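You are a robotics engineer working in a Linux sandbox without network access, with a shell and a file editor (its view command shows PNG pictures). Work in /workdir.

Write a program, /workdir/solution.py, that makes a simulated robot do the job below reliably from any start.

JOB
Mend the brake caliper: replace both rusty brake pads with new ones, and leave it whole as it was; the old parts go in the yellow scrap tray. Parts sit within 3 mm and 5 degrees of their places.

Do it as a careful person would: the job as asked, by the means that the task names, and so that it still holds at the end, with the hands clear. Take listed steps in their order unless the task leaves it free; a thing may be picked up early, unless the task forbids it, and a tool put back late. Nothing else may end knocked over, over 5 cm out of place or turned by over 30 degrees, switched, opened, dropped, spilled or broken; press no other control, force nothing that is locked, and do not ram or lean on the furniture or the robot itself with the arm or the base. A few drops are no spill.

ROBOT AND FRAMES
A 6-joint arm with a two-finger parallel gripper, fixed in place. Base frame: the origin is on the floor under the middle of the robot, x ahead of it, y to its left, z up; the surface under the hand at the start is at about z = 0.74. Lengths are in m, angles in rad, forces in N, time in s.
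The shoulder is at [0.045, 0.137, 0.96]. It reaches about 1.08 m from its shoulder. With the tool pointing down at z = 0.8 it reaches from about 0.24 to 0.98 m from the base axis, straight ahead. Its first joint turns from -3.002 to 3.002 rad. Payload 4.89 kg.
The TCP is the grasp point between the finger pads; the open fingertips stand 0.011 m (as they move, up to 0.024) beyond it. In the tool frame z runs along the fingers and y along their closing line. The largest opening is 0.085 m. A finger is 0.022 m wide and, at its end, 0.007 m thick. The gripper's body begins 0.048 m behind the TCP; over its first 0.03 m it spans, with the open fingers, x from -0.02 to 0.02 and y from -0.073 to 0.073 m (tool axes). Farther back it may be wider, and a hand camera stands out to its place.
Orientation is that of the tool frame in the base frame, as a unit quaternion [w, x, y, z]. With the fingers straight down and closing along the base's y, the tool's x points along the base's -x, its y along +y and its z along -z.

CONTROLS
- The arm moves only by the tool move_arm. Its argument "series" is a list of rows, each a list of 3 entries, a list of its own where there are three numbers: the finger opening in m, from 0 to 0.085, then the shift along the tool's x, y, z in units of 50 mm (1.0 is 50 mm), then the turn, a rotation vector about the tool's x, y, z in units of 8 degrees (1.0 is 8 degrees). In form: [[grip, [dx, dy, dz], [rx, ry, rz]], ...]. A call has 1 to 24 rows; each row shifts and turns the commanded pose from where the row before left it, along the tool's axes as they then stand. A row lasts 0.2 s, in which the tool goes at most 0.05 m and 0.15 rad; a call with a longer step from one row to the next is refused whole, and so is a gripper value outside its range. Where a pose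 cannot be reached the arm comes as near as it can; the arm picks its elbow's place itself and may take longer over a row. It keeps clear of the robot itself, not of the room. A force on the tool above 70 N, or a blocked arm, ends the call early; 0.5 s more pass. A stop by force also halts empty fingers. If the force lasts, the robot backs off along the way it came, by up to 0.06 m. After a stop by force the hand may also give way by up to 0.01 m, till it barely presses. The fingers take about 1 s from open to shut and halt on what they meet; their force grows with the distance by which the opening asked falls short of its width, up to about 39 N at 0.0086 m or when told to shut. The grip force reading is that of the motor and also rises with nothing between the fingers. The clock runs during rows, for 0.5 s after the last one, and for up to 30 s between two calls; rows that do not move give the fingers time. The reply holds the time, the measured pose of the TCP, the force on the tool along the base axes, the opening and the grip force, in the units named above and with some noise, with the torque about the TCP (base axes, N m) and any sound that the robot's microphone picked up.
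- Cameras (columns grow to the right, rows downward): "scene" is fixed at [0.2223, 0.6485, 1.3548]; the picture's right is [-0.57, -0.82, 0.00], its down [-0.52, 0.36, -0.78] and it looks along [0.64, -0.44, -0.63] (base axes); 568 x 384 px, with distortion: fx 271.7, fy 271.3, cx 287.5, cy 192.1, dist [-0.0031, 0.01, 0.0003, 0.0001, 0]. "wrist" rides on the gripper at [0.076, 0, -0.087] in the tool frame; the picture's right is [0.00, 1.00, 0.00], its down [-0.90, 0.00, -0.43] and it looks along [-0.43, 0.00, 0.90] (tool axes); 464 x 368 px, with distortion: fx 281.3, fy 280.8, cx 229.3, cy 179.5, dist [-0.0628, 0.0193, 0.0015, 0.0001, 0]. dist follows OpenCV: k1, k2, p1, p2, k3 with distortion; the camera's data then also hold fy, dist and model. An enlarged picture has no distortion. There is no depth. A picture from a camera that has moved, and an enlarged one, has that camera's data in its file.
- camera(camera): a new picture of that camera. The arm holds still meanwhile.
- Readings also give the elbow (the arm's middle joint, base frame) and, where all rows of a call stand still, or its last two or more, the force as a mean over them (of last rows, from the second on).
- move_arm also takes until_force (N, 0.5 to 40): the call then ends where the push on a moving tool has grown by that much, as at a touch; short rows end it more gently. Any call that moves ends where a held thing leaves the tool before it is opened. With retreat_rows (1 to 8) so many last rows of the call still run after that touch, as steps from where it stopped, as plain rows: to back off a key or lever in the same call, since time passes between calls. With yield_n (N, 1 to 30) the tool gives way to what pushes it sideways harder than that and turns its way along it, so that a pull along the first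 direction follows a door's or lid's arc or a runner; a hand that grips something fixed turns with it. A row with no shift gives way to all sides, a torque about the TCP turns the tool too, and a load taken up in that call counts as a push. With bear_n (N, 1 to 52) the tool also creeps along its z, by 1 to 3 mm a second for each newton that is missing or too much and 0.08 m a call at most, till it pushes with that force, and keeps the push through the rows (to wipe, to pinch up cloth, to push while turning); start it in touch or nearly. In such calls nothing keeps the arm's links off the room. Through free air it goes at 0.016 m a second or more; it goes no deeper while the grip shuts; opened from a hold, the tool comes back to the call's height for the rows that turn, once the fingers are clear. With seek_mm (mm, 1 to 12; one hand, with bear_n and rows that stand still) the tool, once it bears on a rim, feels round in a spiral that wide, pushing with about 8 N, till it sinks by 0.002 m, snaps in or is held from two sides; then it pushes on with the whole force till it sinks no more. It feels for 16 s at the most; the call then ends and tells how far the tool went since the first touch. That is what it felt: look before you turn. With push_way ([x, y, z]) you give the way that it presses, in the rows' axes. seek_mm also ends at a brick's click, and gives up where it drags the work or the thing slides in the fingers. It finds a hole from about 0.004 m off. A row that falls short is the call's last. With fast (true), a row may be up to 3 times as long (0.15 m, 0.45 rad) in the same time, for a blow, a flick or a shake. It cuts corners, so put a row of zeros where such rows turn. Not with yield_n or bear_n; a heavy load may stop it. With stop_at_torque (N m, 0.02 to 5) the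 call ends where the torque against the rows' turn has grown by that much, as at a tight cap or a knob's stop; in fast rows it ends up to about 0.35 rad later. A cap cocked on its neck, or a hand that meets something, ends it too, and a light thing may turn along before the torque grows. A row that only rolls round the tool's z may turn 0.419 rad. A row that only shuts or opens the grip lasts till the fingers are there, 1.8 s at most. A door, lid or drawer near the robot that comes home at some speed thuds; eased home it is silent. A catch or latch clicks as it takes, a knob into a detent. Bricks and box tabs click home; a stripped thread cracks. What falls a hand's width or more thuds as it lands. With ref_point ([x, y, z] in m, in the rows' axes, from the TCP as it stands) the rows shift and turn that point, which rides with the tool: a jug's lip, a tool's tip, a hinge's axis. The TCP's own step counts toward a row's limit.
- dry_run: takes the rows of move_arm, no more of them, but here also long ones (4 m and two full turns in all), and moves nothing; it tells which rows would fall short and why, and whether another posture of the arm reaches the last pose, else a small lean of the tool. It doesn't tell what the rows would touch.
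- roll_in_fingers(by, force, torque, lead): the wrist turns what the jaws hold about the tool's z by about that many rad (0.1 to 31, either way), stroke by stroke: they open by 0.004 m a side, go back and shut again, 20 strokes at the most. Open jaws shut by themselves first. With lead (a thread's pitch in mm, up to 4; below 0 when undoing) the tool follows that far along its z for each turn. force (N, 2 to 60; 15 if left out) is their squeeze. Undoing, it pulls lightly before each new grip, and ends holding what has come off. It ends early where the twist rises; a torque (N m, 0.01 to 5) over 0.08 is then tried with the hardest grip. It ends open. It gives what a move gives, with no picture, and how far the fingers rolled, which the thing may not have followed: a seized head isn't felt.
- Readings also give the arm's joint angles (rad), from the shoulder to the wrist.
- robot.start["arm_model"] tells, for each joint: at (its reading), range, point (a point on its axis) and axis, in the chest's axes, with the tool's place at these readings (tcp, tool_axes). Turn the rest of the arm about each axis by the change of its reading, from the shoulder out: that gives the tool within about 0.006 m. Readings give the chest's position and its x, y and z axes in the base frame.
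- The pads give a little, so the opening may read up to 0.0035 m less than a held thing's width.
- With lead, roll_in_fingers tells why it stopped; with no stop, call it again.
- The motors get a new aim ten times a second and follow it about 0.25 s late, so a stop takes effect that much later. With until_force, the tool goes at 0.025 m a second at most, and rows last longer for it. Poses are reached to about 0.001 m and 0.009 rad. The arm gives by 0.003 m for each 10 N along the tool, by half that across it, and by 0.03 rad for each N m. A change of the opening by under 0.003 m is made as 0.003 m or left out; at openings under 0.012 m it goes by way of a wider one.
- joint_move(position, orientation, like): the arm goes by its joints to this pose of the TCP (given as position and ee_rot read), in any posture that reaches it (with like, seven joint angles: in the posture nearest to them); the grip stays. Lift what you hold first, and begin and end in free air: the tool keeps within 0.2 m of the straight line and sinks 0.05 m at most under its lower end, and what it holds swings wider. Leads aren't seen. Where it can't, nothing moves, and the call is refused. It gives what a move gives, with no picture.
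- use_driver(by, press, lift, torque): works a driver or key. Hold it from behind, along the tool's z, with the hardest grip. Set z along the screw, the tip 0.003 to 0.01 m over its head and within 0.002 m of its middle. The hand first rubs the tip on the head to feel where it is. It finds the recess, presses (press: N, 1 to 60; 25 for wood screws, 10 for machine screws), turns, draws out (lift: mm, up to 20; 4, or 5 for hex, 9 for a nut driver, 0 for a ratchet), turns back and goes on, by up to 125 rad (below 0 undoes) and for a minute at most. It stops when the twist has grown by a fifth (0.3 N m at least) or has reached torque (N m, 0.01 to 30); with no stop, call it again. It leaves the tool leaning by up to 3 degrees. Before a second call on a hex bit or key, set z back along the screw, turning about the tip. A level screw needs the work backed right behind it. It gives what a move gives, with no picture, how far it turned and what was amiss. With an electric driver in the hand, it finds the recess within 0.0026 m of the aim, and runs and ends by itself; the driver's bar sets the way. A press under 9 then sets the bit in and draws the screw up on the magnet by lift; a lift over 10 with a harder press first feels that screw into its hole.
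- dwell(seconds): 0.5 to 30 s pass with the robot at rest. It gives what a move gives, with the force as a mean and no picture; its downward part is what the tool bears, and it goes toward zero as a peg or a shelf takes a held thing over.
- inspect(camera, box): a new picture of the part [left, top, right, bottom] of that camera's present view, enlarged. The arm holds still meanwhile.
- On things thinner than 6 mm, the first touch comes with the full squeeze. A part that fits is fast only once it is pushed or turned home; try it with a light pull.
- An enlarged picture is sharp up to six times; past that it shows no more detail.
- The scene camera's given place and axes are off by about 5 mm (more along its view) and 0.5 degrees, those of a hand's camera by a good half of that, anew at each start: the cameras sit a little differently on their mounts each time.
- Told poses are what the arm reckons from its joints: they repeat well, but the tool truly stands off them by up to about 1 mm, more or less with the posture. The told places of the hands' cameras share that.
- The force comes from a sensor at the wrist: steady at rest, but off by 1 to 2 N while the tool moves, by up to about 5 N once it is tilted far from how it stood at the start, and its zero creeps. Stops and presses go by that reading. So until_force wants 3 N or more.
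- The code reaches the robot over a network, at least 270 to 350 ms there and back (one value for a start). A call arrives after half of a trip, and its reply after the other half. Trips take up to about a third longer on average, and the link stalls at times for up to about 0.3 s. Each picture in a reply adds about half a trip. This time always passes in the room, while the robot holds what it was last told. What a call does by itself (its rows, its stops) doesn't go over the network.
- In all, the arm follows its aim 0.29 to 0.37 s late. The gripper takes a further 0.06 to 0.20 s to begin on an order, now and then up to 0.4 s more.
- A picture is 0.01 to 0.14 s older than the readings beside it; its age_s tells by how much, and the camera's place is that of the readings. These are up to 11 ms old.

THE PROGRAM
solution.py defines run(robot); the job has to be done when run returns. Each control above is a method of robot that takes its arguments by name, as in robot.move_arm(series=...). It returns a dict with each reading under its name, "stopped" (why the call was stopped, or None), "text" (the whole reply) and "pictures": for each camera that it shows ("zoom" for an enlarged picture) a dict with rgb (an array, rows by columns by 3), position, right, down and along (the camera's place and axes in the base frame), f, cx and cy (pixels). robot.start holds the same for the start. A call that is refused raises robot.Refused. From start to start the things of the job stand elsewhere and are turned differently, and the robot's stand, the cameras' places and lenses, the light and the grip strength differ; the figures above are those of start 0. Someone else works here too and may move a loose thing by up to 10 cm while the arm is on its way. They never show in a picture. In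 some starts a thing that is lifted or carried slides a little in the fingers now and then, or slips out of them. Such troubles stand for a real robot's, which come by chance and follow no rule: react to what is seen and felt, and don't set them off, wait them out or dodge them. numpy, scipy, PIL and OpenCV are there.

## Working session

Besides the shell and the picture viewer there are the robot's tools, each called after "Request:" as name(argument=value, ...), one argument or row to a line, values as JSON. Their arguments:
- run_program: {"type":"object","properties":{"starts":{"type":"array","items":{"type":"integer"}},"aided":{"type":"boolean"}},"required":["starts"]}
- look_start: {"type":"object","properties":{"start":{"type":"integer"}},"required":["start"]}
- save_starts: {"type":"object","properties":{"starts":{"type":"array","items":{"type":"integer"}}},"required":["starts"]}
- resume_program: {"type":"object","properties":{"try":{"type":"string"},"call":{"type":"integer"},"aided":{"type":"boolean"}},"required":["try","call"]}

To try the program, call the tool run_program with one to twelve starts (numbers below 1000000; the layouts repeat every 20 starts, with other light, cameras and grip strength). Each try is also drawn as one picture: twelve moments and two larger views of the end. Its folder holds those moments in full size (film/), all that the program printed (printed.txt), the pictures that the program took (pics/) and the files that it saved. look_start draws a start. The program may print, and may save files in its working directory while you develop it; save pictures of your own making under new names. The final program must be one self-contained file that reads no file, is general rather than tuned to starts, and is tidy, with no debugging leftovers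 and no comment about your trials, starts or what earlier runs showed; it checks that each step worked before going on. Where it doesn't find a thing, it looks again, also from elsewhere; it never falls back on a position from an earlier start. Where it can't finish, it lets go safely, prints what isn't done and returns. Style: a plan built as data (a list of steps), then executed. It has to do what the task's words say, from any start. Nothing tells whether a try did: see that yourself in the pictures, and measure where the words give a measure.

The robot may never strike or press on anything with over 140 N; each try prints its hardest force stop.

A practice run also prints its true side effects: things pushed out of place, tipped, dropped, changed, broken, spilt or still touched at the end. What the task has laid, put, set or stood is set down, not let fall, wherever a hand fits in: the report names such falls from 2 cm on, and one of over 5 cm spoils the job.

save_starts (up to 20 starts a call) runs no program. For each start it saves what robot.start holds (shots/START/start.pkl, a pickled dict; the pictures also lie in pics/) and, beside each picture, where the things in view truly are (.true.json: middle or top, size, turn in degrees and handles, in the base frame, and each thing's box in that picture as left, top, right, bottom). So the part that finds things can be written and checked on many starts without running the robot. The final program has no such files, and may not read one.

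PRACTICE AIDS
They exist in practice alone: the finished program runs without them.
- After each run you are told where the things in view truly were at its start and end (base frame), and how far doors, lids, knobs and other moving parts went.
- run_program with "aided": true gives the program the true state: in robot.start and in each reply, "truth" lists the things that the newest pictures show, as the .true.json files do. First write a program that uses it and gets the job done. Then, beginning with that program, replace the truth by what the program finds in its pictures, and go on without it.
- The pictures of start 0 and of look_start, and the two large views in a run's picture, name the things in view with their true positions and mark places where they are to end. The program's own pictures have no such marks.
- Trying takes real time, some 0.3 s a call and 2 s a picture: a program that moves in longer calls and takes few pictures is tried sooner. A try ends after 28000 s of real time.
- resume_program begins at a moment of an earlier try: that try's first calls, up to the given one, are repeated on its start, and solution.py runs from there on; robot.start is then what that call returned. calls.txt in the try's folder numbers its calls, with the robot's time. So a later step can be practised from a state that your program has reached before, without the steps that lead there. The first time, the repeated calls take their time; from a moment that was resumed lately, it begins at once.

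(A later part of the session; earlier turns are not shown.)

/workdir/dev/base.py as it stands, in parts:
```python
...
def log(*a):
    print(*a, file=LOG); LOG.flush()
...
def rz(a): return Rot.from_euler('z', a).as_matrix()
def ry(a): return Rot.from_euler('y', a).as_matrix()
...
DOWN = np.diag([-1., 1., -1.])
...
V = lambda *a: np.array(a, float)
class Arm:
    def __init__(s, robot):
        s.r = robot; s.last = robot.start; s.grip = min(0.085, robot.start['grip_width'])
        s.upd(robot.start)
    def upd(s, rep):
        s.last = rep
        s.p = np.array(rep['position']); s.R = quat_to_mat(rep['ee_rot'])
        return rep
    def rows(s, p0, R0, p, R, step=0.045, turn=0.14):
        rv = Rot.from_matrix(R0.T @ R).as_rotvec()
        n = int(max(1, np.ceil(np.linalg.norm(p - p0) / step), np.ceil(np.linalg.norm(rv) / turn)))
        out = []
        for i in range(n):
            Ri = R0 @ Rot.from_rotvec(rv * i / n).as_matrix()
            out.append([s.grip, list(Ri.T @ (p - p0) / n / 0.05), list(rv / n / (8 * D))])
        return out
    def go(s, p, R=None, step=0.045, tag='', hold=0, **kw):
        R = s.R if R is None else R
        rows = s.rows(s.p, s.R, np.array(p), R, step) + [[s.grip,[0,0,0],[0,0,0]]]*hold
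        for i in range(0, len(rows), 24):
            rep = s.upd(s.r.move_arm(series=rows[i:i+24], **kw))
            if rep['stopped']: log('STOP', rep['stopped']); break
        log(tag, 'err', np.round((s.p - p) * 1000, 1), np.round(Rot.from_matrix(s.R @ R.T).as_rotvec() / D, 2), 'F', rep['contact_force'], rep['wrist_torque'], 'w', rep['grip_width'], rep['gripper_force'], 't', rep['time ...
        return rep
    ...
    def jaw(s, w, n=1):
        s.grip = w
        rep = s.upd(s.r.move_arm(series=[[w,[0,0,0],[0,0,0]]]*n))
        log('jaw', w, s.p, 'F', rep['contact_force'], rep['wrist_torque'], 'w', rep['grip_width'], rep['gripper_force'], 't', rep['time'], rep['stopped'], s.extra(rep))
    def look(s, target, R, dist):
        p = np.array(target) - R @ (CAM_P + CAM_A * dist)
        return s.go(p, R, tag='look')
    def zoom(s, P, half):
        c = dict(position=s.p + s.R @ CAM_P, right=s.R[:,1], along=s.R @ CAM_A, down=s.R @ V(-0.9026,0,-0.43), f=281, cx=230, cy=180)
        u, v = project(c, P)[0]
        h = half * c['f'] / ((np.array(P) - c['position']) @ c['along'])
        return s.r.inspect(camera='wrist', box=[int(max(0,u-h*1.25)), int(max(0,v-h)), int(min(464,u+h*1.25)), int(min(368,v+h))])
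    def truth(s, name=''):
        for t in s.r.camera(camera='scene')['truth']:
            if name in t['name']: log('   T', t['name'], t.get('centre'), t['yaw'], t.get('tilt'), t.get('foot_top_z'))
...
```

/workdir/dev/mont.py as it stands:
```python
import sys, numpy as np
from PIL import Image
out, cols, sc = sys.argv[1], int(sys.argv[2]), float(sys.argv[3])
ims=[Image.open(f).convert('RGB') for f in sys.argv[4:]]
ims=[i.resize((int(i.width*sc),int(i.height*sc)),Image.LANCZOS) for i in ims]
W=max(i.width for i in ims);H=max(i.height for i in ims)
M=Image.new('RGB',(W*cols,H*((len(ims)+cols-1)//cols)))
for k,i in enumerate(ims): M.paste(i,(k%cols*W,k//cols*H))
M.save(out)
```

```bash
cd /workdir/runs/004_start0; cut -c1-700 log.txt
```

```text
 err [-0.6 -1.  -0.7] [0. 0. 0.] F [0.2, 0.4, 0.3] [-0.06, 0.06, 0.0] w 0.0852 0.1 t 2.2 
tiny 0.001mm y
[[-0.5  -0.5  -0.5  -0.5  -0.5  -0.5  -0.5  -0.5 ]
 [-0.2  -0.2  -0.2  -0.2  -0.2  -0.2  -0.2  -0.2 ]
 [-0.3  -0.4  -0.4  -0.4  -0.4  -0.4  -0.4  -0.4 ]
 [-0.11 -0.11 -0.11 -0.11 -0.11 -0.11 -0.11 -0.11]
 [-0.11 -0.11 -0.11 -0.11 -0.11 -0.11 -0.11 -0.11]
 [ 0.    0.    0.    0.    0.    0.    0.    0.  ]]
0.05mm y
[[-0.5  -0.5  -0.3  -0.3  -0.3  -0.3  -0.3  -0.3 ]
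 [-0.2  -0.2   0.6   0.5   0.5   0.5   0.5   0.5 ]
 [-0.4  -0.4  -0.4  -0.4  -0.4  -0.4  -0.4  -0.4 ]
 [-0.11 -0.11 -0.11 -0.11 -0.11 -0.11 -0.11 -0.11]
 [-0.11 -0.11  0.   -0.11 -0.11 -0.11 -0.11 -0.11]
 [ 0.    0.    0.    0.    0.    0.    0.    0.  ]]
0.2mm y
[[-0.3  -0.3  -0.3  -0.2  -0.2  -0.2  -0.2  -0.2  -0.2   0.2   0.2   0.2 ]
 [ 0.5   0.5   0.5   2.    2.    2.    2.    2.    2.    3.1   3.    3.  ]
 [-0.4  -0.4  -0.4  -0.4  -0.4  -0.4  -0.4  -0.4  -0.4  -0.6  -0.6  -0.6 ]
 [-0.11 -0.11 -0.11 -0.11 -0.11 -0.11 -0.11 -0.11 -0.11 -0.11 -0.11 -0.11]
 [-0.11 -0.11 -0.11 -0.11 -0.11 -0.11 -0.11 -0.11 -0.11  0.   -0.11 -0.11]
 [ 0.    0.    0.    0.    0.    0.    0.    0.    0.    0.    0.    0.  ]]
-1mm y
[[-0.3  -0.1  -0.7   0.   -0.3   0.   -0.1  -0.3  -0.3  -0.5  -0.3   0.1 ]
 [ 2.    0.6   0.1  -0.3  -1.4  -2.7  -4.1  -5.   -5.7  -6.   -7.4  -9.1 ]
 [-0.3  -0.3  -0.4  -0.3  -0.4  -0.4  -0.3  -0.4  -0.4  -0.3  -0.4  -0.4 ]
 [-0.11 -0.11 -0.11 -0.11 -0.11 -0.11 -0.11 -0.11 -0.11 -0.11 -0.11 -0.11]
 [-0.11  0.   -0.11  0.   -0.11 -0.11  0.   -0.11  0.   -0.11  0.    0.  ]
 [ 0.    0.    0.    0.    0.    0.    0.    0.    0.    0.    0.    0.  ]]
1mm y until
[[-0.2  -0.2  -0.5   0.1  -0.1  -0.3  -0.1  -0.6  -0.2  -0.5   0.3  -0.2 ]
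 [-7.6  -7.6  -6.2  -5.2  -4.   -2.7  -1.7  -1.2  -0.2   1.2   2.1   3.5 ]
 [-0.2  -0.2  -0.4  -0.3  -0.3  -0.5  -0.3  -0.3  -0.4  -0.2  -0.4  -0.4 ]
 [-0.11 -0.11 -0.11 -0.11 -0.11 -0.11 -0.11 -0.11 -0.11 -0.11 -0.11 -0.11]
 [-0.11 -0.11 -0.11  0.   -0.11 -0.11  0.   -0.11  0.   -0.11  0.   -0.11]
 [ 0.    0.    0.    0.    0.    0.    0.    0.    0.    0.    0.    0.  ]]
0.1deg y
[[-0.2  -0.1  -0.1  -0.1  -0.1  -0.1  -0.1   0.1   0.1   0.1   0.1   0.2 ]
 [ 3.5   3.4   3.4   3.4   3.4   3.4   3.4   3.4   3.4   3.4   3.4   3.4 ]
 [-0.5  -0.5  -0.5  -0.5  -0.5  -0.5  -0.5  -0.4  -0.3  -0.3  -0.3  -0.2 ]
 [-0.11  0.23  0.11  0.11  0.11  0.11  0.11  0.    0.    0.    0.    0.34]
 [-0.11  0.34  0.34  0.34  0.34  0.34  0.34  0.92  0.8   0.8   0.8   1.15]
 [ 0.    0.    0.    0.    0.    0.    0.    0.   -0.11 -0.11 -0.11  0.  ]]
{'stopped': None, 'text': 'would fall short: row 1 (row 1: joint 3 at its end (1 is at the shoulder); short by 0.16 m and 0.0 rad; no clear posture reaches the last pose from here)', 'would fall short': 'row 1 (row 1: joint 3 at its end (1 is at the shoulder); short by 0.16 m and 0.0 rad; no clear posture reaches the last pose from here)', 'truth': [{'name': 'new brake pad', 'centre': [0.503, -0.372, 0.769], 'size': [0.075, 0.015, 0.06], 'yaw': 151.0, 'tilt': 8, 'foot_top_z': [0.739, 0.8]}, {'name': 'new brake pad', 'centre': [0.524, -0.156, 0.769], 'size': [0.075, 0.015, 0.06], 'yaw': -60.0, 'tilt': 8, 'foot_top_z': [0.739, 0.8]}, {'name': 'anti-rattle plate', 'centre': [0.68, -0.07, 0.837]
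{'stopped': None, 'text': 'every row is in reach', 'every row is in reach': '', 'truth': [{'name': 'new brake pad', 'centre': [0.503, -0.372, 0.769], 'size': [0.075, 0.015, 0.06], 'yaw': 151.0, 'tilt': 8, 'foot_top_z': [0.739, 0.8]}, {'name': 'new brake pad', 'centre': [0.524, -0.156, 0.769], 'size': [0.075, 0.015, 0.06], 'yaw': -60.0, 'tilt': 8, 'foot_top_z': [0.739, 0.8]}, {'name': 'anti-rattle plate', 'centre': [0.68, -0.07, 0.837], 'size': [0.062, 0.062, 0.031], 'yaw': -90.0, 'tilt': 0, 'foot_top_z': [0.821, 0.852]}, {'name': 'retaining pin', 'centre': [0.676, -0.046, 0.827], 'size': [0.013, 0.015, 0.106], 'yaw': -90.0, 'tilt': 90, 'foot_top_z': [0.819, 0.835]}, {'name': 'retaining pin',
{'stopped': None, 'text': 'would fall short: row 2 (row 2: joint 6 at its end (1 is at the shoulder); short by 0.001 m and 2.217 rad; another posture of the arm reaches the last pose)', 'would fall short': 'row 2 (row 2: joint 6 at its end (1 is at the shoulder); short by 0.001 m and 2.217 rad; another posture of the arm reaches the last pose)', 'truth': [{'name': 'new brake pad', 'centre': [0.503, -0.372, 0.769], 'size': [0.075, 0.015, 0.06], 'yaw': 151.0, 'tilt': 8, 'foot_top_z': [0.739, 0.8]}, {'name': 'new brake pad', 'centre': [0.524, -0.156, 0.769], 'size': [0.075, 0.015, 0.06], 'yaw': -60.0, 'tilt': 8, 'foot_top_z': [0.739, 0.8]}, {'name': 'anti-rattle plate', 'centre': [0.68, -0.07, 
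```

```bash
cd /workdir; python3 - <<'EOF'
s=open('dev/base.py').read()
s=s.replace("""        s.upd(robot.start)
""","""        s.upd(robot.start); s.cp, s.cR = s.p.copy(), s.R.copy()
""")
s=s.replace("R = s.R if R is None else R","R = s.cR if R is None else R")
s=s.replace("rows = s.rows(s.p, s.R, np.array(p), R, step)","rows = s.rows(s.cp, s.cR, np.array(p), R, step)")
s=s.replace("        log(tag, 'err'","        s.cp, s.cR = (s.p.copy(), s.R.copy()) if rep['stopped'] else (np.array(p), R)\n        log(tag, s.p, 'err'")
open('dev/base.py','w').write(s)
EOF
cat dev/base.py > solution.py; cat >> solution.py <<'EOF'
def run(robot):
    a = Arm(robot)
    C = V(0.68, -0.07, 0)
    for v, park in ((0.024, 0.10), (-0.024, 0.05)):
        g = C + V(-0.0555, v, 0.827+0.019)
        a.grip = 0.025
        a.go(g + V(0,0,0.05), DOWN); a.go(g); a.jaw(0)
        a.go(g + V(-0.105,0,0), step=0.006)
        q = C + V(-0.21, park, 0.85)
        a.go(q); q[2] = 0.74+0.0075+0.019+0.006; a.go(q); a.go(q - V(0,0,0.01), until_force=3, step=0.001, tag='touch')
        a.jaw(0, 2)
        a.jaw(0.03); a.go(a.cp + V(0,0,0.12))
    g = C + V(0,0,0.852-0.011+0.024)
    a.go(g + V(0,0,0.04)); a.go(g); a.jaw(0); a.zoom(g-V(0,0,0.02), 0.05); a.go(g+V(0,0,0.05), step=0.01); a.zoom(a.p-V(0,0,0.02), 0.05)
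    q = C + V(-0.17, 0.2, 0.915); a.go(q); q[2] = g[2]-0.081+0.006; a.go(q); a.go(q - V(0,0,0.01), until_force=3, step=0.001, tag='touch'); a.jaw(0.03); a.go(a.cp + V(0,0,0.14))
    a.grip=0.085
    P = C + V(0,0,0.81)
    a.look(P, DOWN @ ry(25.5*D), 0.24); a.zoom(P, 0.05)
    for u, dy in ((-0.0245, -0.035), (0.0245, 0.035)):
        R = rz(90*D) @ DOWN
        g = C + V(u,0,0.836-0.012+0.024)
        a.grip=0.02
        a.go(g + V(0,0,0.06), R); a.go(g); a.jaw(0); a.go(g+V(0,0,0.08), step=0.01); a.zoom(a.p-V(0,0,0.04), 0.05)
        q = V(0.685+dy, 0.18, g[2]+0.08); a.go(q); q[2] = g[2]-0.032+0.006; a.go(q); a.go(q - V(0,0,0.01), until_force=3, step=0.001, tag='touch'); a.jaw(0.02); a.go(a.cp + V(0,0,0.12))
    a.truth()
    a.grip=0.085
    a.look(P, DOWN @ ry(25.5*D), 0.24); a.zoom(P, 0.05)
    a.look(P+V(0.02,0.03,0), DOWN @ ry(25.5*D), 0.24); a.zoom(P, 0.05)
    a.look(P, DOWN @ ry(-25*D), 0.24); a.zoom(P, 0.06)
    a.look(P, rz(90*D) @ DOWN @ ry(0*D), 0.24); a.zoom(P, 0.06)
    a.look(P, rz(90*D) @ DOWN @ ry(-40*D), 0.26); a.zoom(P, 0.07)
    a.look(P, rz(0*D) @ DOWN @ ry(-45*D), 0.26); a.zoom(P, 0.07)
    a.look(P, rz(-45*D) @ DOWN @ ry(-10*D), 0.26); a.zoom(P, 0.08)
    a.look(P, rz(-90*D) @ DOWN @ ry(-10*D), 0.26); a.zoom(P, 0.08)
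    a.look(P, rz(-150*D) @ DOWN @ ry(-0*D), 0.26); a.zoom(P, 0.08)
    P = C + V(-0.17, 0.2, 0.755)
    a.look(P, rz(-150*D) @ DOWN @ ry(-30*D), 0.24); a.zoom(P, 0.04)
    a.look(P, rz(-90*D) @ DOWN @ ry(-40*D), 0.24); a.zoom(P, 0.04)
    a.look(P, DOWN @ ry(25.5*D), 0.24); a.zoom(P, 0.04)
    a.look(P, DOWN @ ry(-40*D), 0.24); a.zoom(P, 0.04)
    P = C + V(-0.16, 0.075, 0.745)
    a.look(P, DOWN @ ry(25.5*D), 0.26); a.zoom(P, 0.06)
    a.look(P, rz(-90*D) @ DOWN @ ry(-25*D), 0.24); a.zoom(P, 0.055)
    a.go(C + V(-0.1,0,0.98), DOWN)
EOF
```

```text
(no output)
```

Request:
run_program(
  starts=[0],
  aided=true,
)

```text
start 0: the program ran to its end; ended at 149 s after 85 calls; force stops 0; side effects: none; picture: runs/005_start0/film.png
truly, at the start (base frame, m): new brake pad middle [0.503, -0.372, 0.769], turned 151.0 degrees; new brake pad middle [0.524, -0.156, 0.769], turned -60.0 degrees; anti-rattle plate middle [0.68, -0.07, 0.837], turned -90.0 degrees; retaining pin middle [0.676, -0.046, 0.827], turned -90.0 degrees; retaining pin middle [0.676, -0.094, 0.827], turned -90.0 degrees; rusty brake pad middle [0.657, -0.07, 0.806], turned -90.0 degrees; rusty brake pad middle [0.703, -0.07, 0.806], turned 90.0 degrees; yellow scrap tray top [0.685, 0.18, 0.744], turned -90.0 degrees; yellow scrap tray middle [0.685, 0.18, 0.755], turned -90.0 degrees
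truly, at the end (base frame, m): new brake pad middle [0.503, -0.372, 0.769], turned 151.0 degrees; new brake pad middle [0.524, -0.156, 0.769], turned -60.0 degrees; anti-rattle plate middle [0.51, 0.13, 0.755], turned -90.0 degrees; retaining pin middle [0.522, 0.028, 0.745], turned -90.0 degrees; retaining pin middle [0.525, -0.023, 0.745], turned -90.0 degrees; rusty brake pad middle [0.682, 0.179, 0.748], turned -90.0 degrees; rusty brake pad middle [0.703, -0.07, 0.806], turned 90.0 degrees; yellow scrap tray top [0.685, 0.18, 0.744], turned -90.0 degrees; pad stand middle [0.65, -0.31, 0.752], turned -90.0 degrees; yellow scrap tray middle [0.685, 0.18, 0.755], turned -90.0 degrees; brake pad leaflet middle [0.999, -0.07, 0.873], turned -90.0 degrees
```

```bash
cd /workdir/runs/005_start0; grep -v '^look' log.txt | cut -c1-170; ls pics/*zoom.png | tr '\n' ' '
```

```text
 [ 0.6244 -0.0463  0.8953] err [-0.1 -0.3 -0.7] [0. 0. 0.] F [0.3, 1.1, -0.1] [-0.12, 0.07, -0.01] w 0.0252 0.1 t 2.3 
 [ 0.625  -0.0461  0.8462] err [ 0.5 -0.1  0.2] [0.11 0.11 0.  ] F [0.5, 0.1, 0.2] [-0.03, 0.09, -0.01] w 0.0252 0.1 t 3.7 
jaw 0 [ 0.6248 -0.0462  0.8462] F [0.5, -0.3, 0.0] [-0.06, 0.07, -0.04] w 0.0129 39.0 t 5.4 None {'mean force': [0.33, -0.03, 0.15]}
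 [ 0.5196 -0.0459  0.846 ] err [0.1 0.1 0. ] [0.11 0.11 0.  ] F [0.6, 0.2, -0.3] [-0.03, 0.11, -0.01] w 0.0129 39.2 t 9.9 {'heard': 'pop'}
 [0.4707 0.0303 0.8496] err [ 0.7  0.3 -0.4] [0.11 0.11 0.  ] F [0.9, 0.0, -0.6] [0.0, 0.17, 0.0] w 0.0129 38.9 t 11.5 
 [0.4706 0.0305 0.7729] err [0.6 0.5 0.4] [0.11 0.   0.  ] F [0.4, 0.5, 0.1] [-0.06, 0.08, 0.02] w 0.0129 38.9 t 12.8 
STOP stopped in row 10: the force on the tool changed by as much as was asked; the commanded pose now lies on the row's line, as far along as the tool got
touch [0.4704 0.0304 0.7665] err [0.4 0.4 4. ] [0.11 0.   0.  ] F [0.0, 0.0, 0.4] [0.02, 0.01, 0.02] w 0.0129 38.5 t 15.6 {'stopped in row 10': "the force on the tool cha
jaw 0 [0.4704 0.0304 0.7665] F [-0.1, -0.3, 0.3] [0.04, 0.0, 0.02] w 0.0129 39.2 t 16.9 None {'mean force': [-0.06, -0.03, 0.38]}
jaw 0.03 [0.4704 0.0304 0.7665] F [-0.1, -0.3, 0.3] [0.05, 0.01, 0.01] w 0.0297 0.2 t 18.4 None {'mean force': [-0.16, -0.02, 0.33]}
 [0.4707 0.0303 0.8865] err [ 0.3 -0.1  0. ] [ 0.   -0.11 -0.  ] F [0.3, 0.0, -0.7] [0.02, 0.06, -0.02] w 0.0297 0.1 t 20.0 
 [ 0.6248 -0.0945  0.8956] err [ 0.3 -0.5 -0.4] [0.23 0.23 0.  ] F [0.6, 0.5, 0.2] [-0.07, 0.11, 0.01] w 0.0249 0.0 t 21.9 
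 [ 0.6245 -0.0941  0.8459] err [ 0.  -0.1 -0.1] [0.11 0.11 0.  ] F [-0.1, 0.0, 0.4] [-0.01, -0.02, 0.02] w 0.0249 0.1 t 23.2 
jaw 0 [ 0.6245 -0.0943  0.8461] F [-0.1, -0.4, 0.7] [-0.05, -0.02, 0.01] w 0.0129 38.3 t 24.8 None {'mean force': [0.02, -0.34, 0.64]}
 [ 0.5198 -0.0945  0.8459] err [ 0.3 -0.5 -0.1] [0.11 0.11 0.  ] F [0.8, 0.6, 0.4] [-0.07, 0.14, -0.01] w 0.0129 38.9 t 29.3 {'heard': 'pop'}
 [ 0.4704 -0.02    0.8499] err [ 0.4  0.  -0.1] [0.11 0.   0.  ] F [0.7, 0.2, 0.0] [0.0, 0.11, 0.0] w 0.0129 38.8 t 30.6 
 [ 0.4703 -0.0199  0.7725] err [0.3 0.1 0. ] [0.11 0.   0.  ] F [0.4, 0.7, 0.2] [-0.08, 0.08, 0.02] w 0.0129 38.3 t 32.0 
STOP stopped in row 10: the force on the tool changed by as much as was asked; the commanded pose now lies on the row's line, as far along as the tool got
touch [ 0.4709 -0.0204  0.7673] err [ 0.9 -0.4  4.8] [0.11 0.   0.  ] F [0.5, 0.9, 0.8] [-0.15, 0.06, 0.0] w 0.0129 38.8 t 34.7 {'stopped in row 10': "the force on the to
jaw 0 [ 0.4709 -0.0204  0.7673] F [0.4, 0.8, 0.5] [-0.14, 0.06, 0.01] w 0.0129 39.0 t 36.0 None {'mean force': [0.5, 0.79, 0.52]}
jaw 0.03 [ 0.4709 -0.0203  0.7673] F [0.4, 0.7, 0.5] [-0.11, 0.05, 0.0] w 0.0297 0.1 t 37.5 None {'mean force': [0.38, 0.86, 0.43]}
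 [ 0.4707 -0.0196  0.8875] err [-0.2  0.8  0.2] [-0.11 -0.11 -0.  ] F [0.7, 0.1, -0.3] [-0.03, 0.12, -0.01] w 0.0297 0.1 t 39.1 
 [ 0.6798 -0.0696  0.9052] err [-0.2  0.4  0.2] [-0.    0.34  0.  ] F [0.6, 0.6, 0.1] [-0.07, 0.07, 0.0] w 0.0297 0.1 t 41.0 
 [ 0.6803 -0.0696  0.8649] err [ 0.3  0.4 -0.1] [0.   0.11 0.  ] F [0.4, 0.1, 0.2] [0.02, 0.06, 0.0] w 0.0297 0.0 t 42.2 
jaw 0 [ 0.6795 -0.0694  0.8652] F [0.5, 0.3, 0.6] [0.01, 0.08, -0.02] w 0.012 38.9 t 43.9 None {'mean force': [0.58, 0.3, 0.44]}
 [ 0.6797 -0.0692  0.915 ] err [-0.3  0.8  0. ] [0.   0.11 0.  ] F [0.3, -0.2, -1.1] [0.05, 0.03, 0.01] w 0.012 38.3 t 46.5 
 [0.5092 0.13   0.9143] err [-0.8  0.  -0.7] [0. 0. 0.] F [0.2, 0.1, -0.6] [0.01, 0.04, 0.0] w 0.012 39.2 t 49.0 
 [0.5094 0.1295 0.7893] err [-0.6 -0.5 -0.7] [0. 0. 0.] F [0.4, 0.4, 0.3] [-0.06, 0.07, 0.04] w 0.012 39.3 t 50.6 
STOP stopped in row 9: the force on the tool changed by as much as was asked; the commanded pose now lies on the row's line, as far along as the tool got
touch [0.5096 0.1292 0.7838] err [-0.4 -0.8  3.8] [0. 0. 0.] F [0.3, 0.9, 0.4] [-0.12, 0.03, 0.02] w 0.012 38.4 t 53.1 {'stopped in row 9': "the force on the tool changed
jaw 0.03 [0.5096 0.1292 0.7838] F [0.3, 1.0, 0.3] [-0.14, 0.04, 0.01] w 0.03 0.0 t 54.7 None {'mean force': [0.35, 0.79, 0.58]}
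 [0.5095 0.1301 0.9245] err [-0.1  0.9  0.7] [ 0.   -0.11 -0.  ] F [0.3, 0.0, 0.8] [0.02, 0.05, 0.0] w 0.03 0.0 t 56.4 
 [ 0.6557 -0.0693  0.9086] err [0.2 0.7 0.6] [-0.49  0.16 -0.08] F [0.5, 0.5, -0.2] [-0.05, 0.08, 0.01] w 0.0201 0.1 t 62.5 
 [ 0.6559 -0.0692  0.8486] err [0.4 0.8 0.6] [-0.49  0.16 -0.16] F [0.4, 0.4, 0.4] [-0.06, 0.09, 0.03] w 0.0201 0.2 t 63.9 
jaw 0 [ 0.6558 -0.0693  0.8487] F [0.7, 0.7, 0.5] [-0.05, 0.1, 0.03] w 0.0048 37.0 t 65.6 None {'mean force': [0.65, 0.56, 0.38]}
 [ 0.6553 -0.0689  0.929 ] err [-0.2  1.1  1. ] [-0.08 -0.24 -0.16] F [1.0, 0.3, -2.1] [-0.06, 0.16, -0.01] w 0.0048 36.6 t 68.1 
 [0.6504 0.1816 0.9275] err [ 0.4  1.6 -0.5] [-0.   -0.16 -0.16] F [0.4, -0.1, -1.6] [0.04, 0.05, 0.01] w 0.0048 36.7 t 70.7 
 [0.6509 0.1806 0.8212] err [ 0.9  0.6 -0.8] [-0.   -0.16 -0.16] F [0.4, 0.4, -0.8] [-0.05, 0.08, 0.01] w 0.0048 37.2 t 72.2 
STOP stopped in row 9: the force on the tool changed by as much as was asked; the commanded pose now lies on the row's line, as far along as the tool got
touch [0.6508 0.1804 0.8167] err [0.8 0.4 4.7] [-0.   -0.16 -0.16] F [0.7, 0.1, 0.8] [0.03, 0.08, 0.0] w 0.0048 37.6 t 74.8 {'stopped in row 9': "the force on the tool ch
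jaw 0.02 [0.6508 0.1804 0.8166] F [0.6, 0.1, 1.0] [-0.03, 0.09, 0.01] w 0.0201 0.0 t 76.4 None {'mean force': [0.6, 0.07, 0.89]}
 [0.6508 0.1804 0.9368] err [0.  0.  0.1] [-0.   -0.16 -0.  ] F [0.2, -0.3, 0.4] [0.07, 0.03, 0.01] w 0.0201 0.0 t 77.9 
 [ 0.705  -0.0693  0.9083] err [0.5 0.7 0.3] [-0.16  0.16  0.32] F [0.2, 0.7, 0.6] [-0.11, 0.03, 0.03] w 0.0201 0.1 t 80.3 
 [ 0.7051 -0.0692  0.849 ] err [0.6 0.8 1. ] [-0.08  0.24  0.32] F [0.0, 0.1, 1.0] [-0.02, -0.01, 0.02] w 0.0201 0.1 t 81.7 
jaw 0 [ 0.705  -0.0692  0.8492] F [-0.1, -0.2, 1.0] [-0.04, 0.01, 0.03] w 0.0048 37.2 t 83.2 None {'mean force': [-0.13, 0.15, 1.22]}
STOP stopped in row 8: the held thing left the tool; the commanded pose is now the measured one
 [ 0.7052 -0.0693  0.9284] err [0.7 0.7 0.4] [-0.16  0.16  0.32] F [0.3, 0.1, 0.1] [0.02, 0.05, -0.01] w 0.0 31.7 t 85.7 {'stopped in row 8': 'the held thing left the too
 [0.7201 0.1799 0.9283] err [ 0.1 -0.1  0.3] [0. 0. 0.] F [0.4, -0.1, 0.5] [0.02, 0.06, 0.03] w 0.0 31.3 t 88.4 
 [0.7199 0.1796 0.8225] err [-0.1 -0.4  0.5] [ 0.08  0.08 -0.  ] F [1.0, 1.0, 0.4] [-0.14, 0.15, 0.02] w 0.0 31.7 t 89.9 
touch [0.72   0.18   0.8126] err [-0.   0.   0.6] [ 0.08  0.08 -0.  ] F [0.9, -0.1, 1.3] [0.02, 0.16, 0.01] w 0.0 31.8 t 93.1 
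jaw 0.02 [0.72   0.18   0.8126] F [0.7, -0.1, 1.2] [0.03, 0.13, 0.0] w 0.0201 0.1 t 94.6 None {'mean force': [0.8, -0.02, 1.32]}
 [0.7199 0.18   0.9325] err [-0.1  0.   0.5] [ 0.08 -0.08 -0.  ] F [0.4, 0.3, -0.1] [-0.03, 0.06, -0.01] w 0.0201 0.1 t 96.1 
   T new brake pad [0.503, -0.372, 0.769] 151.0 8 [0.739, 0.8]
   T new brake pad [0.524, -0.156, 0.769] -60.0 8 [0.739, 0.8]
   T anti-rattle plate [0.51, 0.13, 0.755] -90.0 0 [0.74, 0.771]
   T retaining pin [0.522, 0.028, 0.745] -90.0 88 [0.733, 0.757]
   T retaining pin [0.525, -0.023, 0.745] -90.0 88 [0.733, 0.757]
   T rusty brake pad [0.682, 0.179, 0.748] -90.0 90 [0.744, 0.751]
   T rusty brake pad [0.703, -0.07, 0.806] 90.0 0 [0.776, 0.836]
   T yellow scrap tray None -90.0 None None
   T yellow scrap tray [0.685, 0.18, 0.755] -90.0 0 [0.74, 0.77]
   T brake pad leaflet [0.999, -0.07, 0.873] -90.0 0 [0.74, 1.005]
 [ 0.6176 -0.0704  0.9581] err [ 37.6  -0.4 -21.9] [0.   8.49 0.  ] F [0.1, 0.4, -0.2] [-0.04, 0.03, 0.02] w 0.0852 0.2 t 148.8 
pics/031_zoom.png pics/034_zoom.png pics/043_zoom.png pics/049_zoom.png pics/062_zoom.png pics/072_zoom.png pics/074_zoom.png pics/077_zoom.png pics/080_zoom.png pics/082_zoom.png pics/085_zoom.png pics/087_zoom.png pics/089_zoom.png pics/092_zoom.png pics/094_zoom.png pics/097_zoom.png pics/099_zoom.png pics/102_zoom.png pics/104_zoom.png pics/106_zoom.png 
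```

```bash
cd /workdir/runs/005_start0/pics; grep '^look' ../log.txt | cut -c1-90; python3 /workdir/dev/mont.py /workdir/a.png 4 1.05 034_zoom.png 043_zoom.png 049_zoom.png 072_zoom.png 074_zoom.png 077_zoom.png 080_zoom.png 082_zoom.png 085_zoom.png 087_zoom.png 094_zoom.png 097_zoom.png 099_zoom.png 102_zoom.png 104_zoom.png 106_zoom.png
```

```text
look [ 0.7112 -0.0697  0.9388] err [-0.1  0.3  0.1] [0.03 0.15 0.11] F [0.2, -0.4, -0.9] [
look [ 0.7109 -0.0704  0.9386] err [-0.4 -0.4 -0.1] [-0.05  0.04 -0.22] F [0.0, -0.2, -0.5
look [ 0.7314 -0.0401  0.9394] err [ 0.1 -0.1  0.7] [-0.22  0.04  0.05] F [0.6, -0.2, -1.1
look [ 0.6011 -0.07    0.9167] err [0.5 0.  0.7] [ 0.11 -0.07  0.02] F [0.0, 1.1, 1.1] [-0
look [ 0.6802 -0.098   0.9402] err [ 0.2 -0.8  0.6] [ 0.16 -0.   -0.16] F [0.4, 0.2, 0.4] 
look [ 0.6798 -0.1927  0.901 ] err [-0.2 -0.4  0.9] [-0.05 -0.41 -0.06] F [0.6, -0.2, -0.7
look [ 0.5503 -0.0706  0.889 ] err [ 0.  -0.6 -0.1] [-0.12 -0.03 -0.3 ] F [0.5, 1.0, 1.7] 
look [ 0.6372 -0.0267  0.9494] err [0.3 0.2 0.2] [-0.04  0.08 -0.11] F [0.0, 0.4, 1.1] [-0
look [ 0.6798 -0.0095  0.9496] err [-0.2 -0.4  0.4] [-0.06  0.01  0.08] F [-0.1, 0.3, 0.2]
look [ 0.7112 -0.0522  0.9579] err [ 0.2 -0.1  0.2] [-0.14  0.08  0.13] F [-0.1, 0.2, 0.5]
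look [0.5873 0.1739 0.8537] err [ 0.8 -0.3  0. ] [ 0.08 -0.12 -0.26] F [0.0, 0.0, -0.9] [-
look [0.5105 0.2332 0.8366] err [ 0.5 -1.  -0.2] [-0.13 -0.23  0.08] F [-0.2, 0.7, 0.4] [-
look [0.5418 0.1298 0.8841] err [ 0.5 -0.2  0.4] [-0.03 -0.43 -0.11] F [0.1, 0.0, -0.8] [0
look [0.4244 0.1293 0.8427] err [18.6 -0.7  5.9] [-0.15  8.68  0.07] F [0.4, 1.1, 1.3] [-0
look [0.5761 0.0049 0.877 ] err [ 24.8  -0.1 -16.7] [0.14 8.69 0.09] F [0.1, -0.4, -1.3] [
look [0.5395 0.0841 0.8397] err [ 19.5  -0.3 -11.3] [-0.06  8.51  0.19] F [0.6, 0.2, 0.1] 
```

View /workdir/a.png

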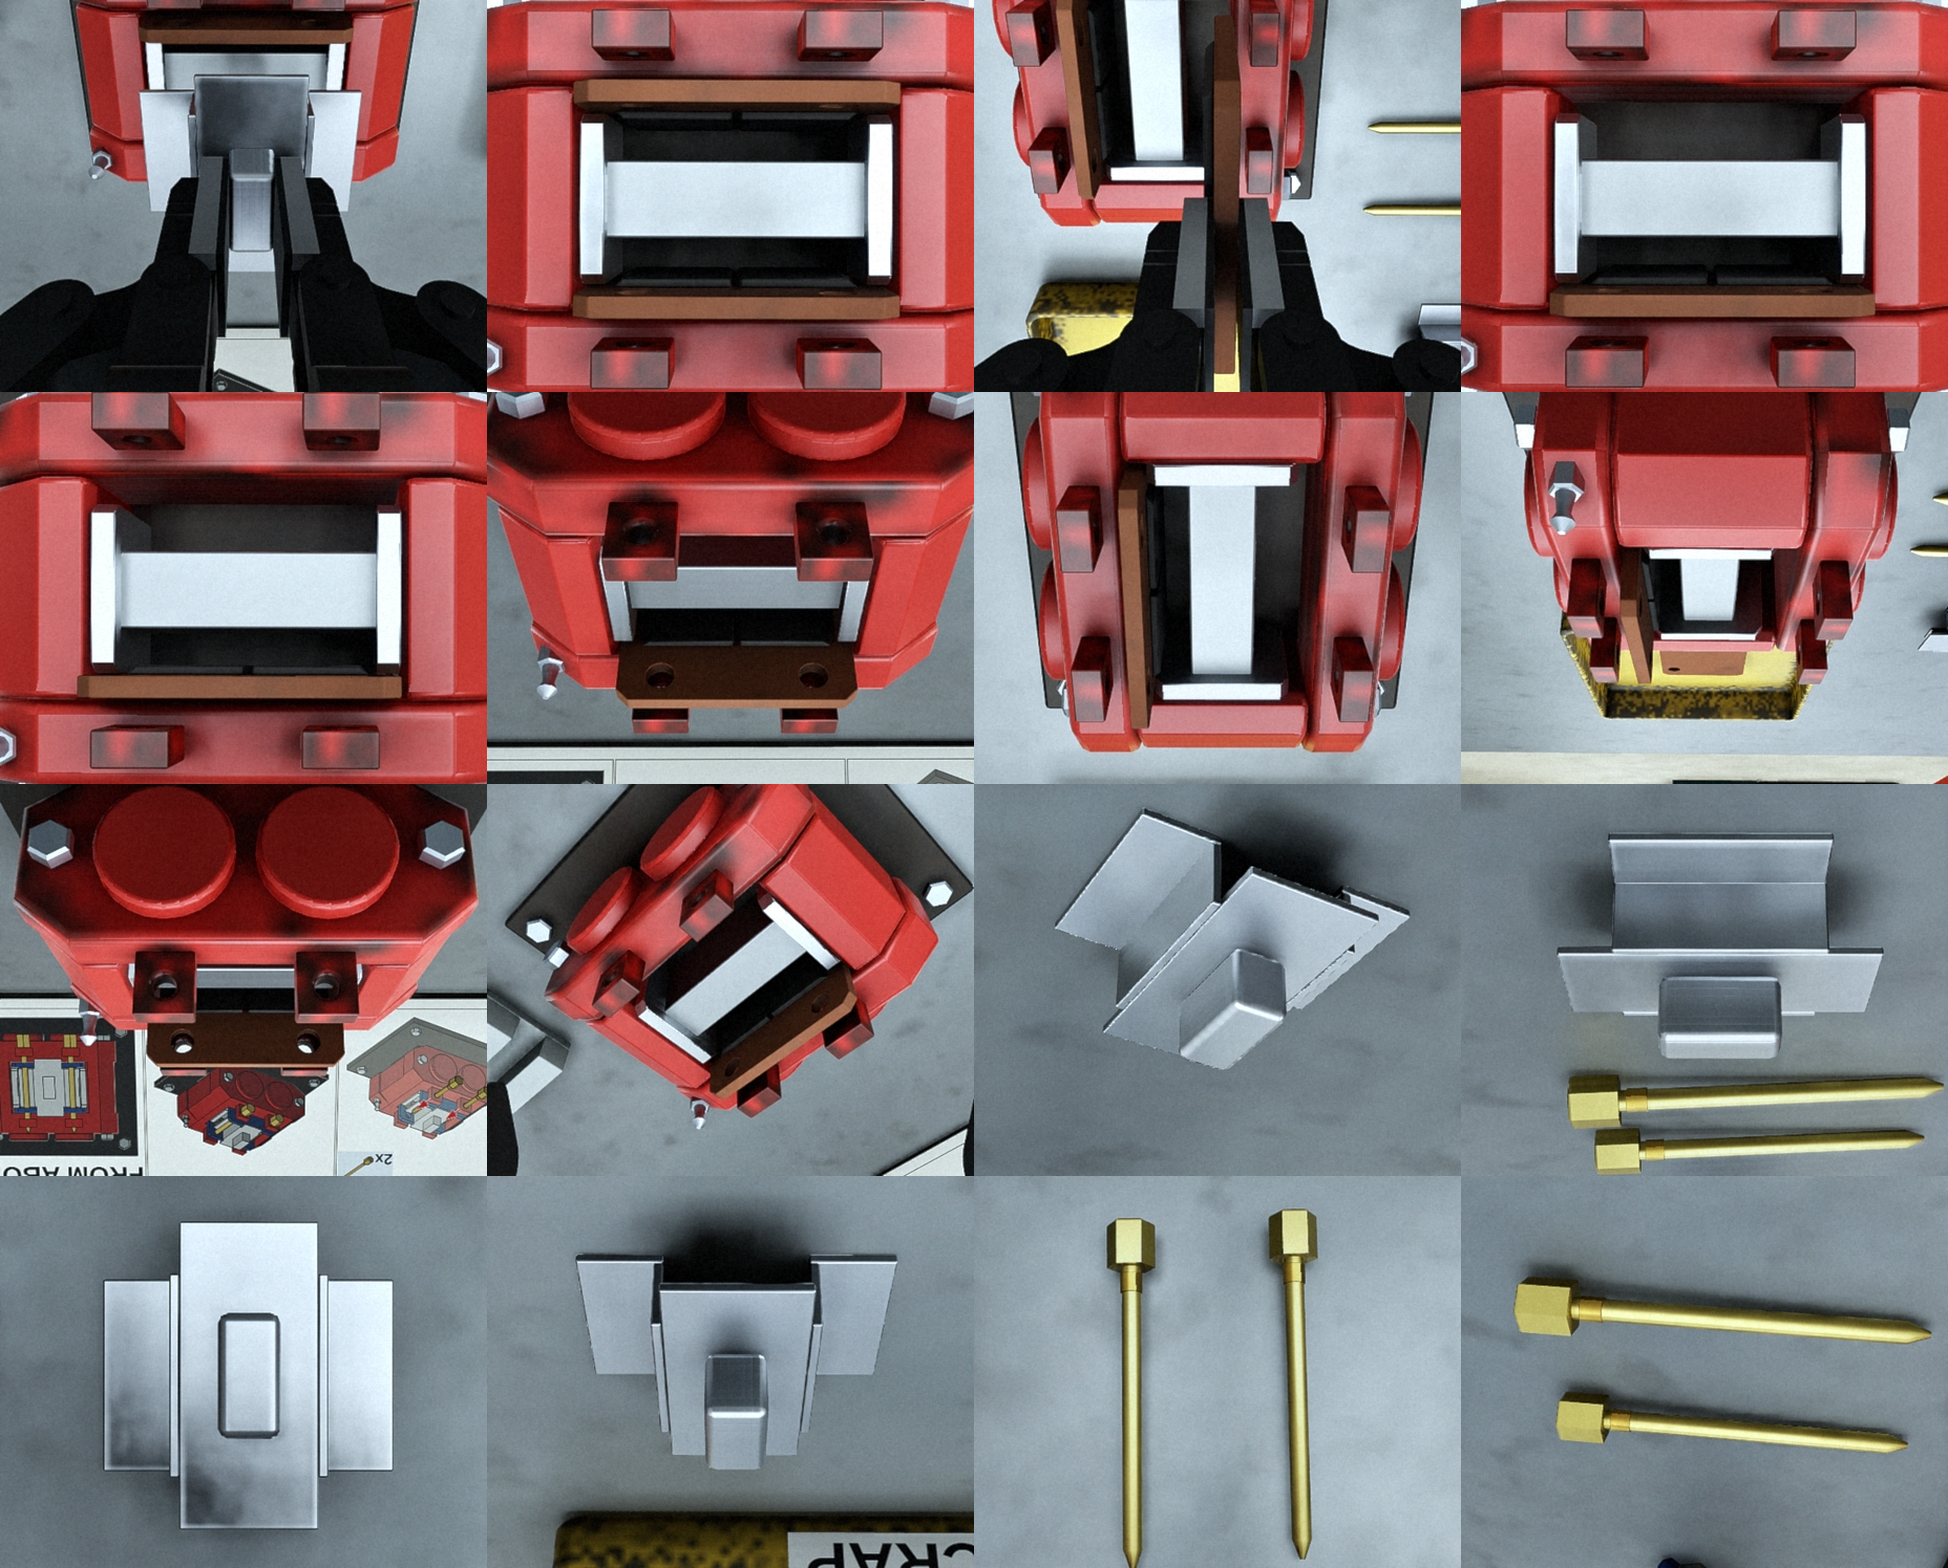

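```bash
cd /workdir
python3 - <<'EOF'
s=open('/workdir/dev/base.py').read()
s=s.replace("if rep['stopped'] else (np.array(p), R)","if rep['stopped'] or np.linalg.norm(s.p-p)>0.005 else (np.array(p), R)")
open('/workdir/dev/base.py','w').write(s)
EOF
cat dev/base.py > solution.py; cat >> solution.py <<'EOF'
def run(robot):
    a = Arm(robot)
    T = robot.start['truth']
    pl = [t for t in T if 'rattle' in t['name']][0]
    C = V(*pl['centre'][:2], 0); Y = rz((pl['yaw']+90)*D)
    data = []
    def keep(tag, rep):
        data.append(dict(tag=tag, pic=list(rep['pictures'].values())[0], truth=rep.get('truth'), arm={k:v for k,v in a.last.items() if k not in('pictures','truth')}))
    az = np.arctan2(C[1], C[0])
    a.go(rz(az) @ V(min(0.6, np.linalg.norm(C)-0.1), 0, 1.02), rz(az) @ DOWN)
    keep('first', robot.camera(camera='wrist'))
    keep('firstzoom', a.zoom(C+V(0,0,0.8), 0.12))
    for v in (0.22, -0.05, -0.32):
        a.go(C + Y @ V(-0.15, v, 1.01), Y @ DOWN)
        keep('survey', robot.camera(camera='wrist'))
        if v>0: keep('scene', robot.camera(camera='scene'))
    a.go(C + Y @ V(-0.15, 0.2, 0.90), Y @ DOWN @ ry(30*D))
    keep('fing', robot.inspect(camera='wrist', box=[40,200,190,320]))
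    keep('fing', robot.inspect(camera='wrist', box=[275,200,425,320]))
    a.jaw(0.02)
    keep('fing', robot.inspect(camera='wrist', box=[157,185,307,305]))
    a.jaw(0.085)
    a.go(C + Y @ V(-0.15, 0.2, 0.95), Y @ DOWN)
    P = C + V(0,0,0.82)
    for yaw, tilt, d in ((0,0,0.2),(0,-20,0.22),(90,0,0.2),(0,25,0.22),(-90,0,0.2)):
        a.look(P, Y @ rz(yaw*D) @ DOWN @ ry(tilt*D), d); keep('cal', a.zoom(P, 0.07))
    for t in T:
        if 'new' in t['name']:
            P = V(*t['centre'])
            for yaw in (-40, 40):
                a.look(P, Y @ rz(yaw*D) @ DOWN, 0.28); keep('pad', a.zoom(P, 0.065))
    pickle.dump(data, open('data.pkl','wb'))
EOF
```

```text
(no output)
```

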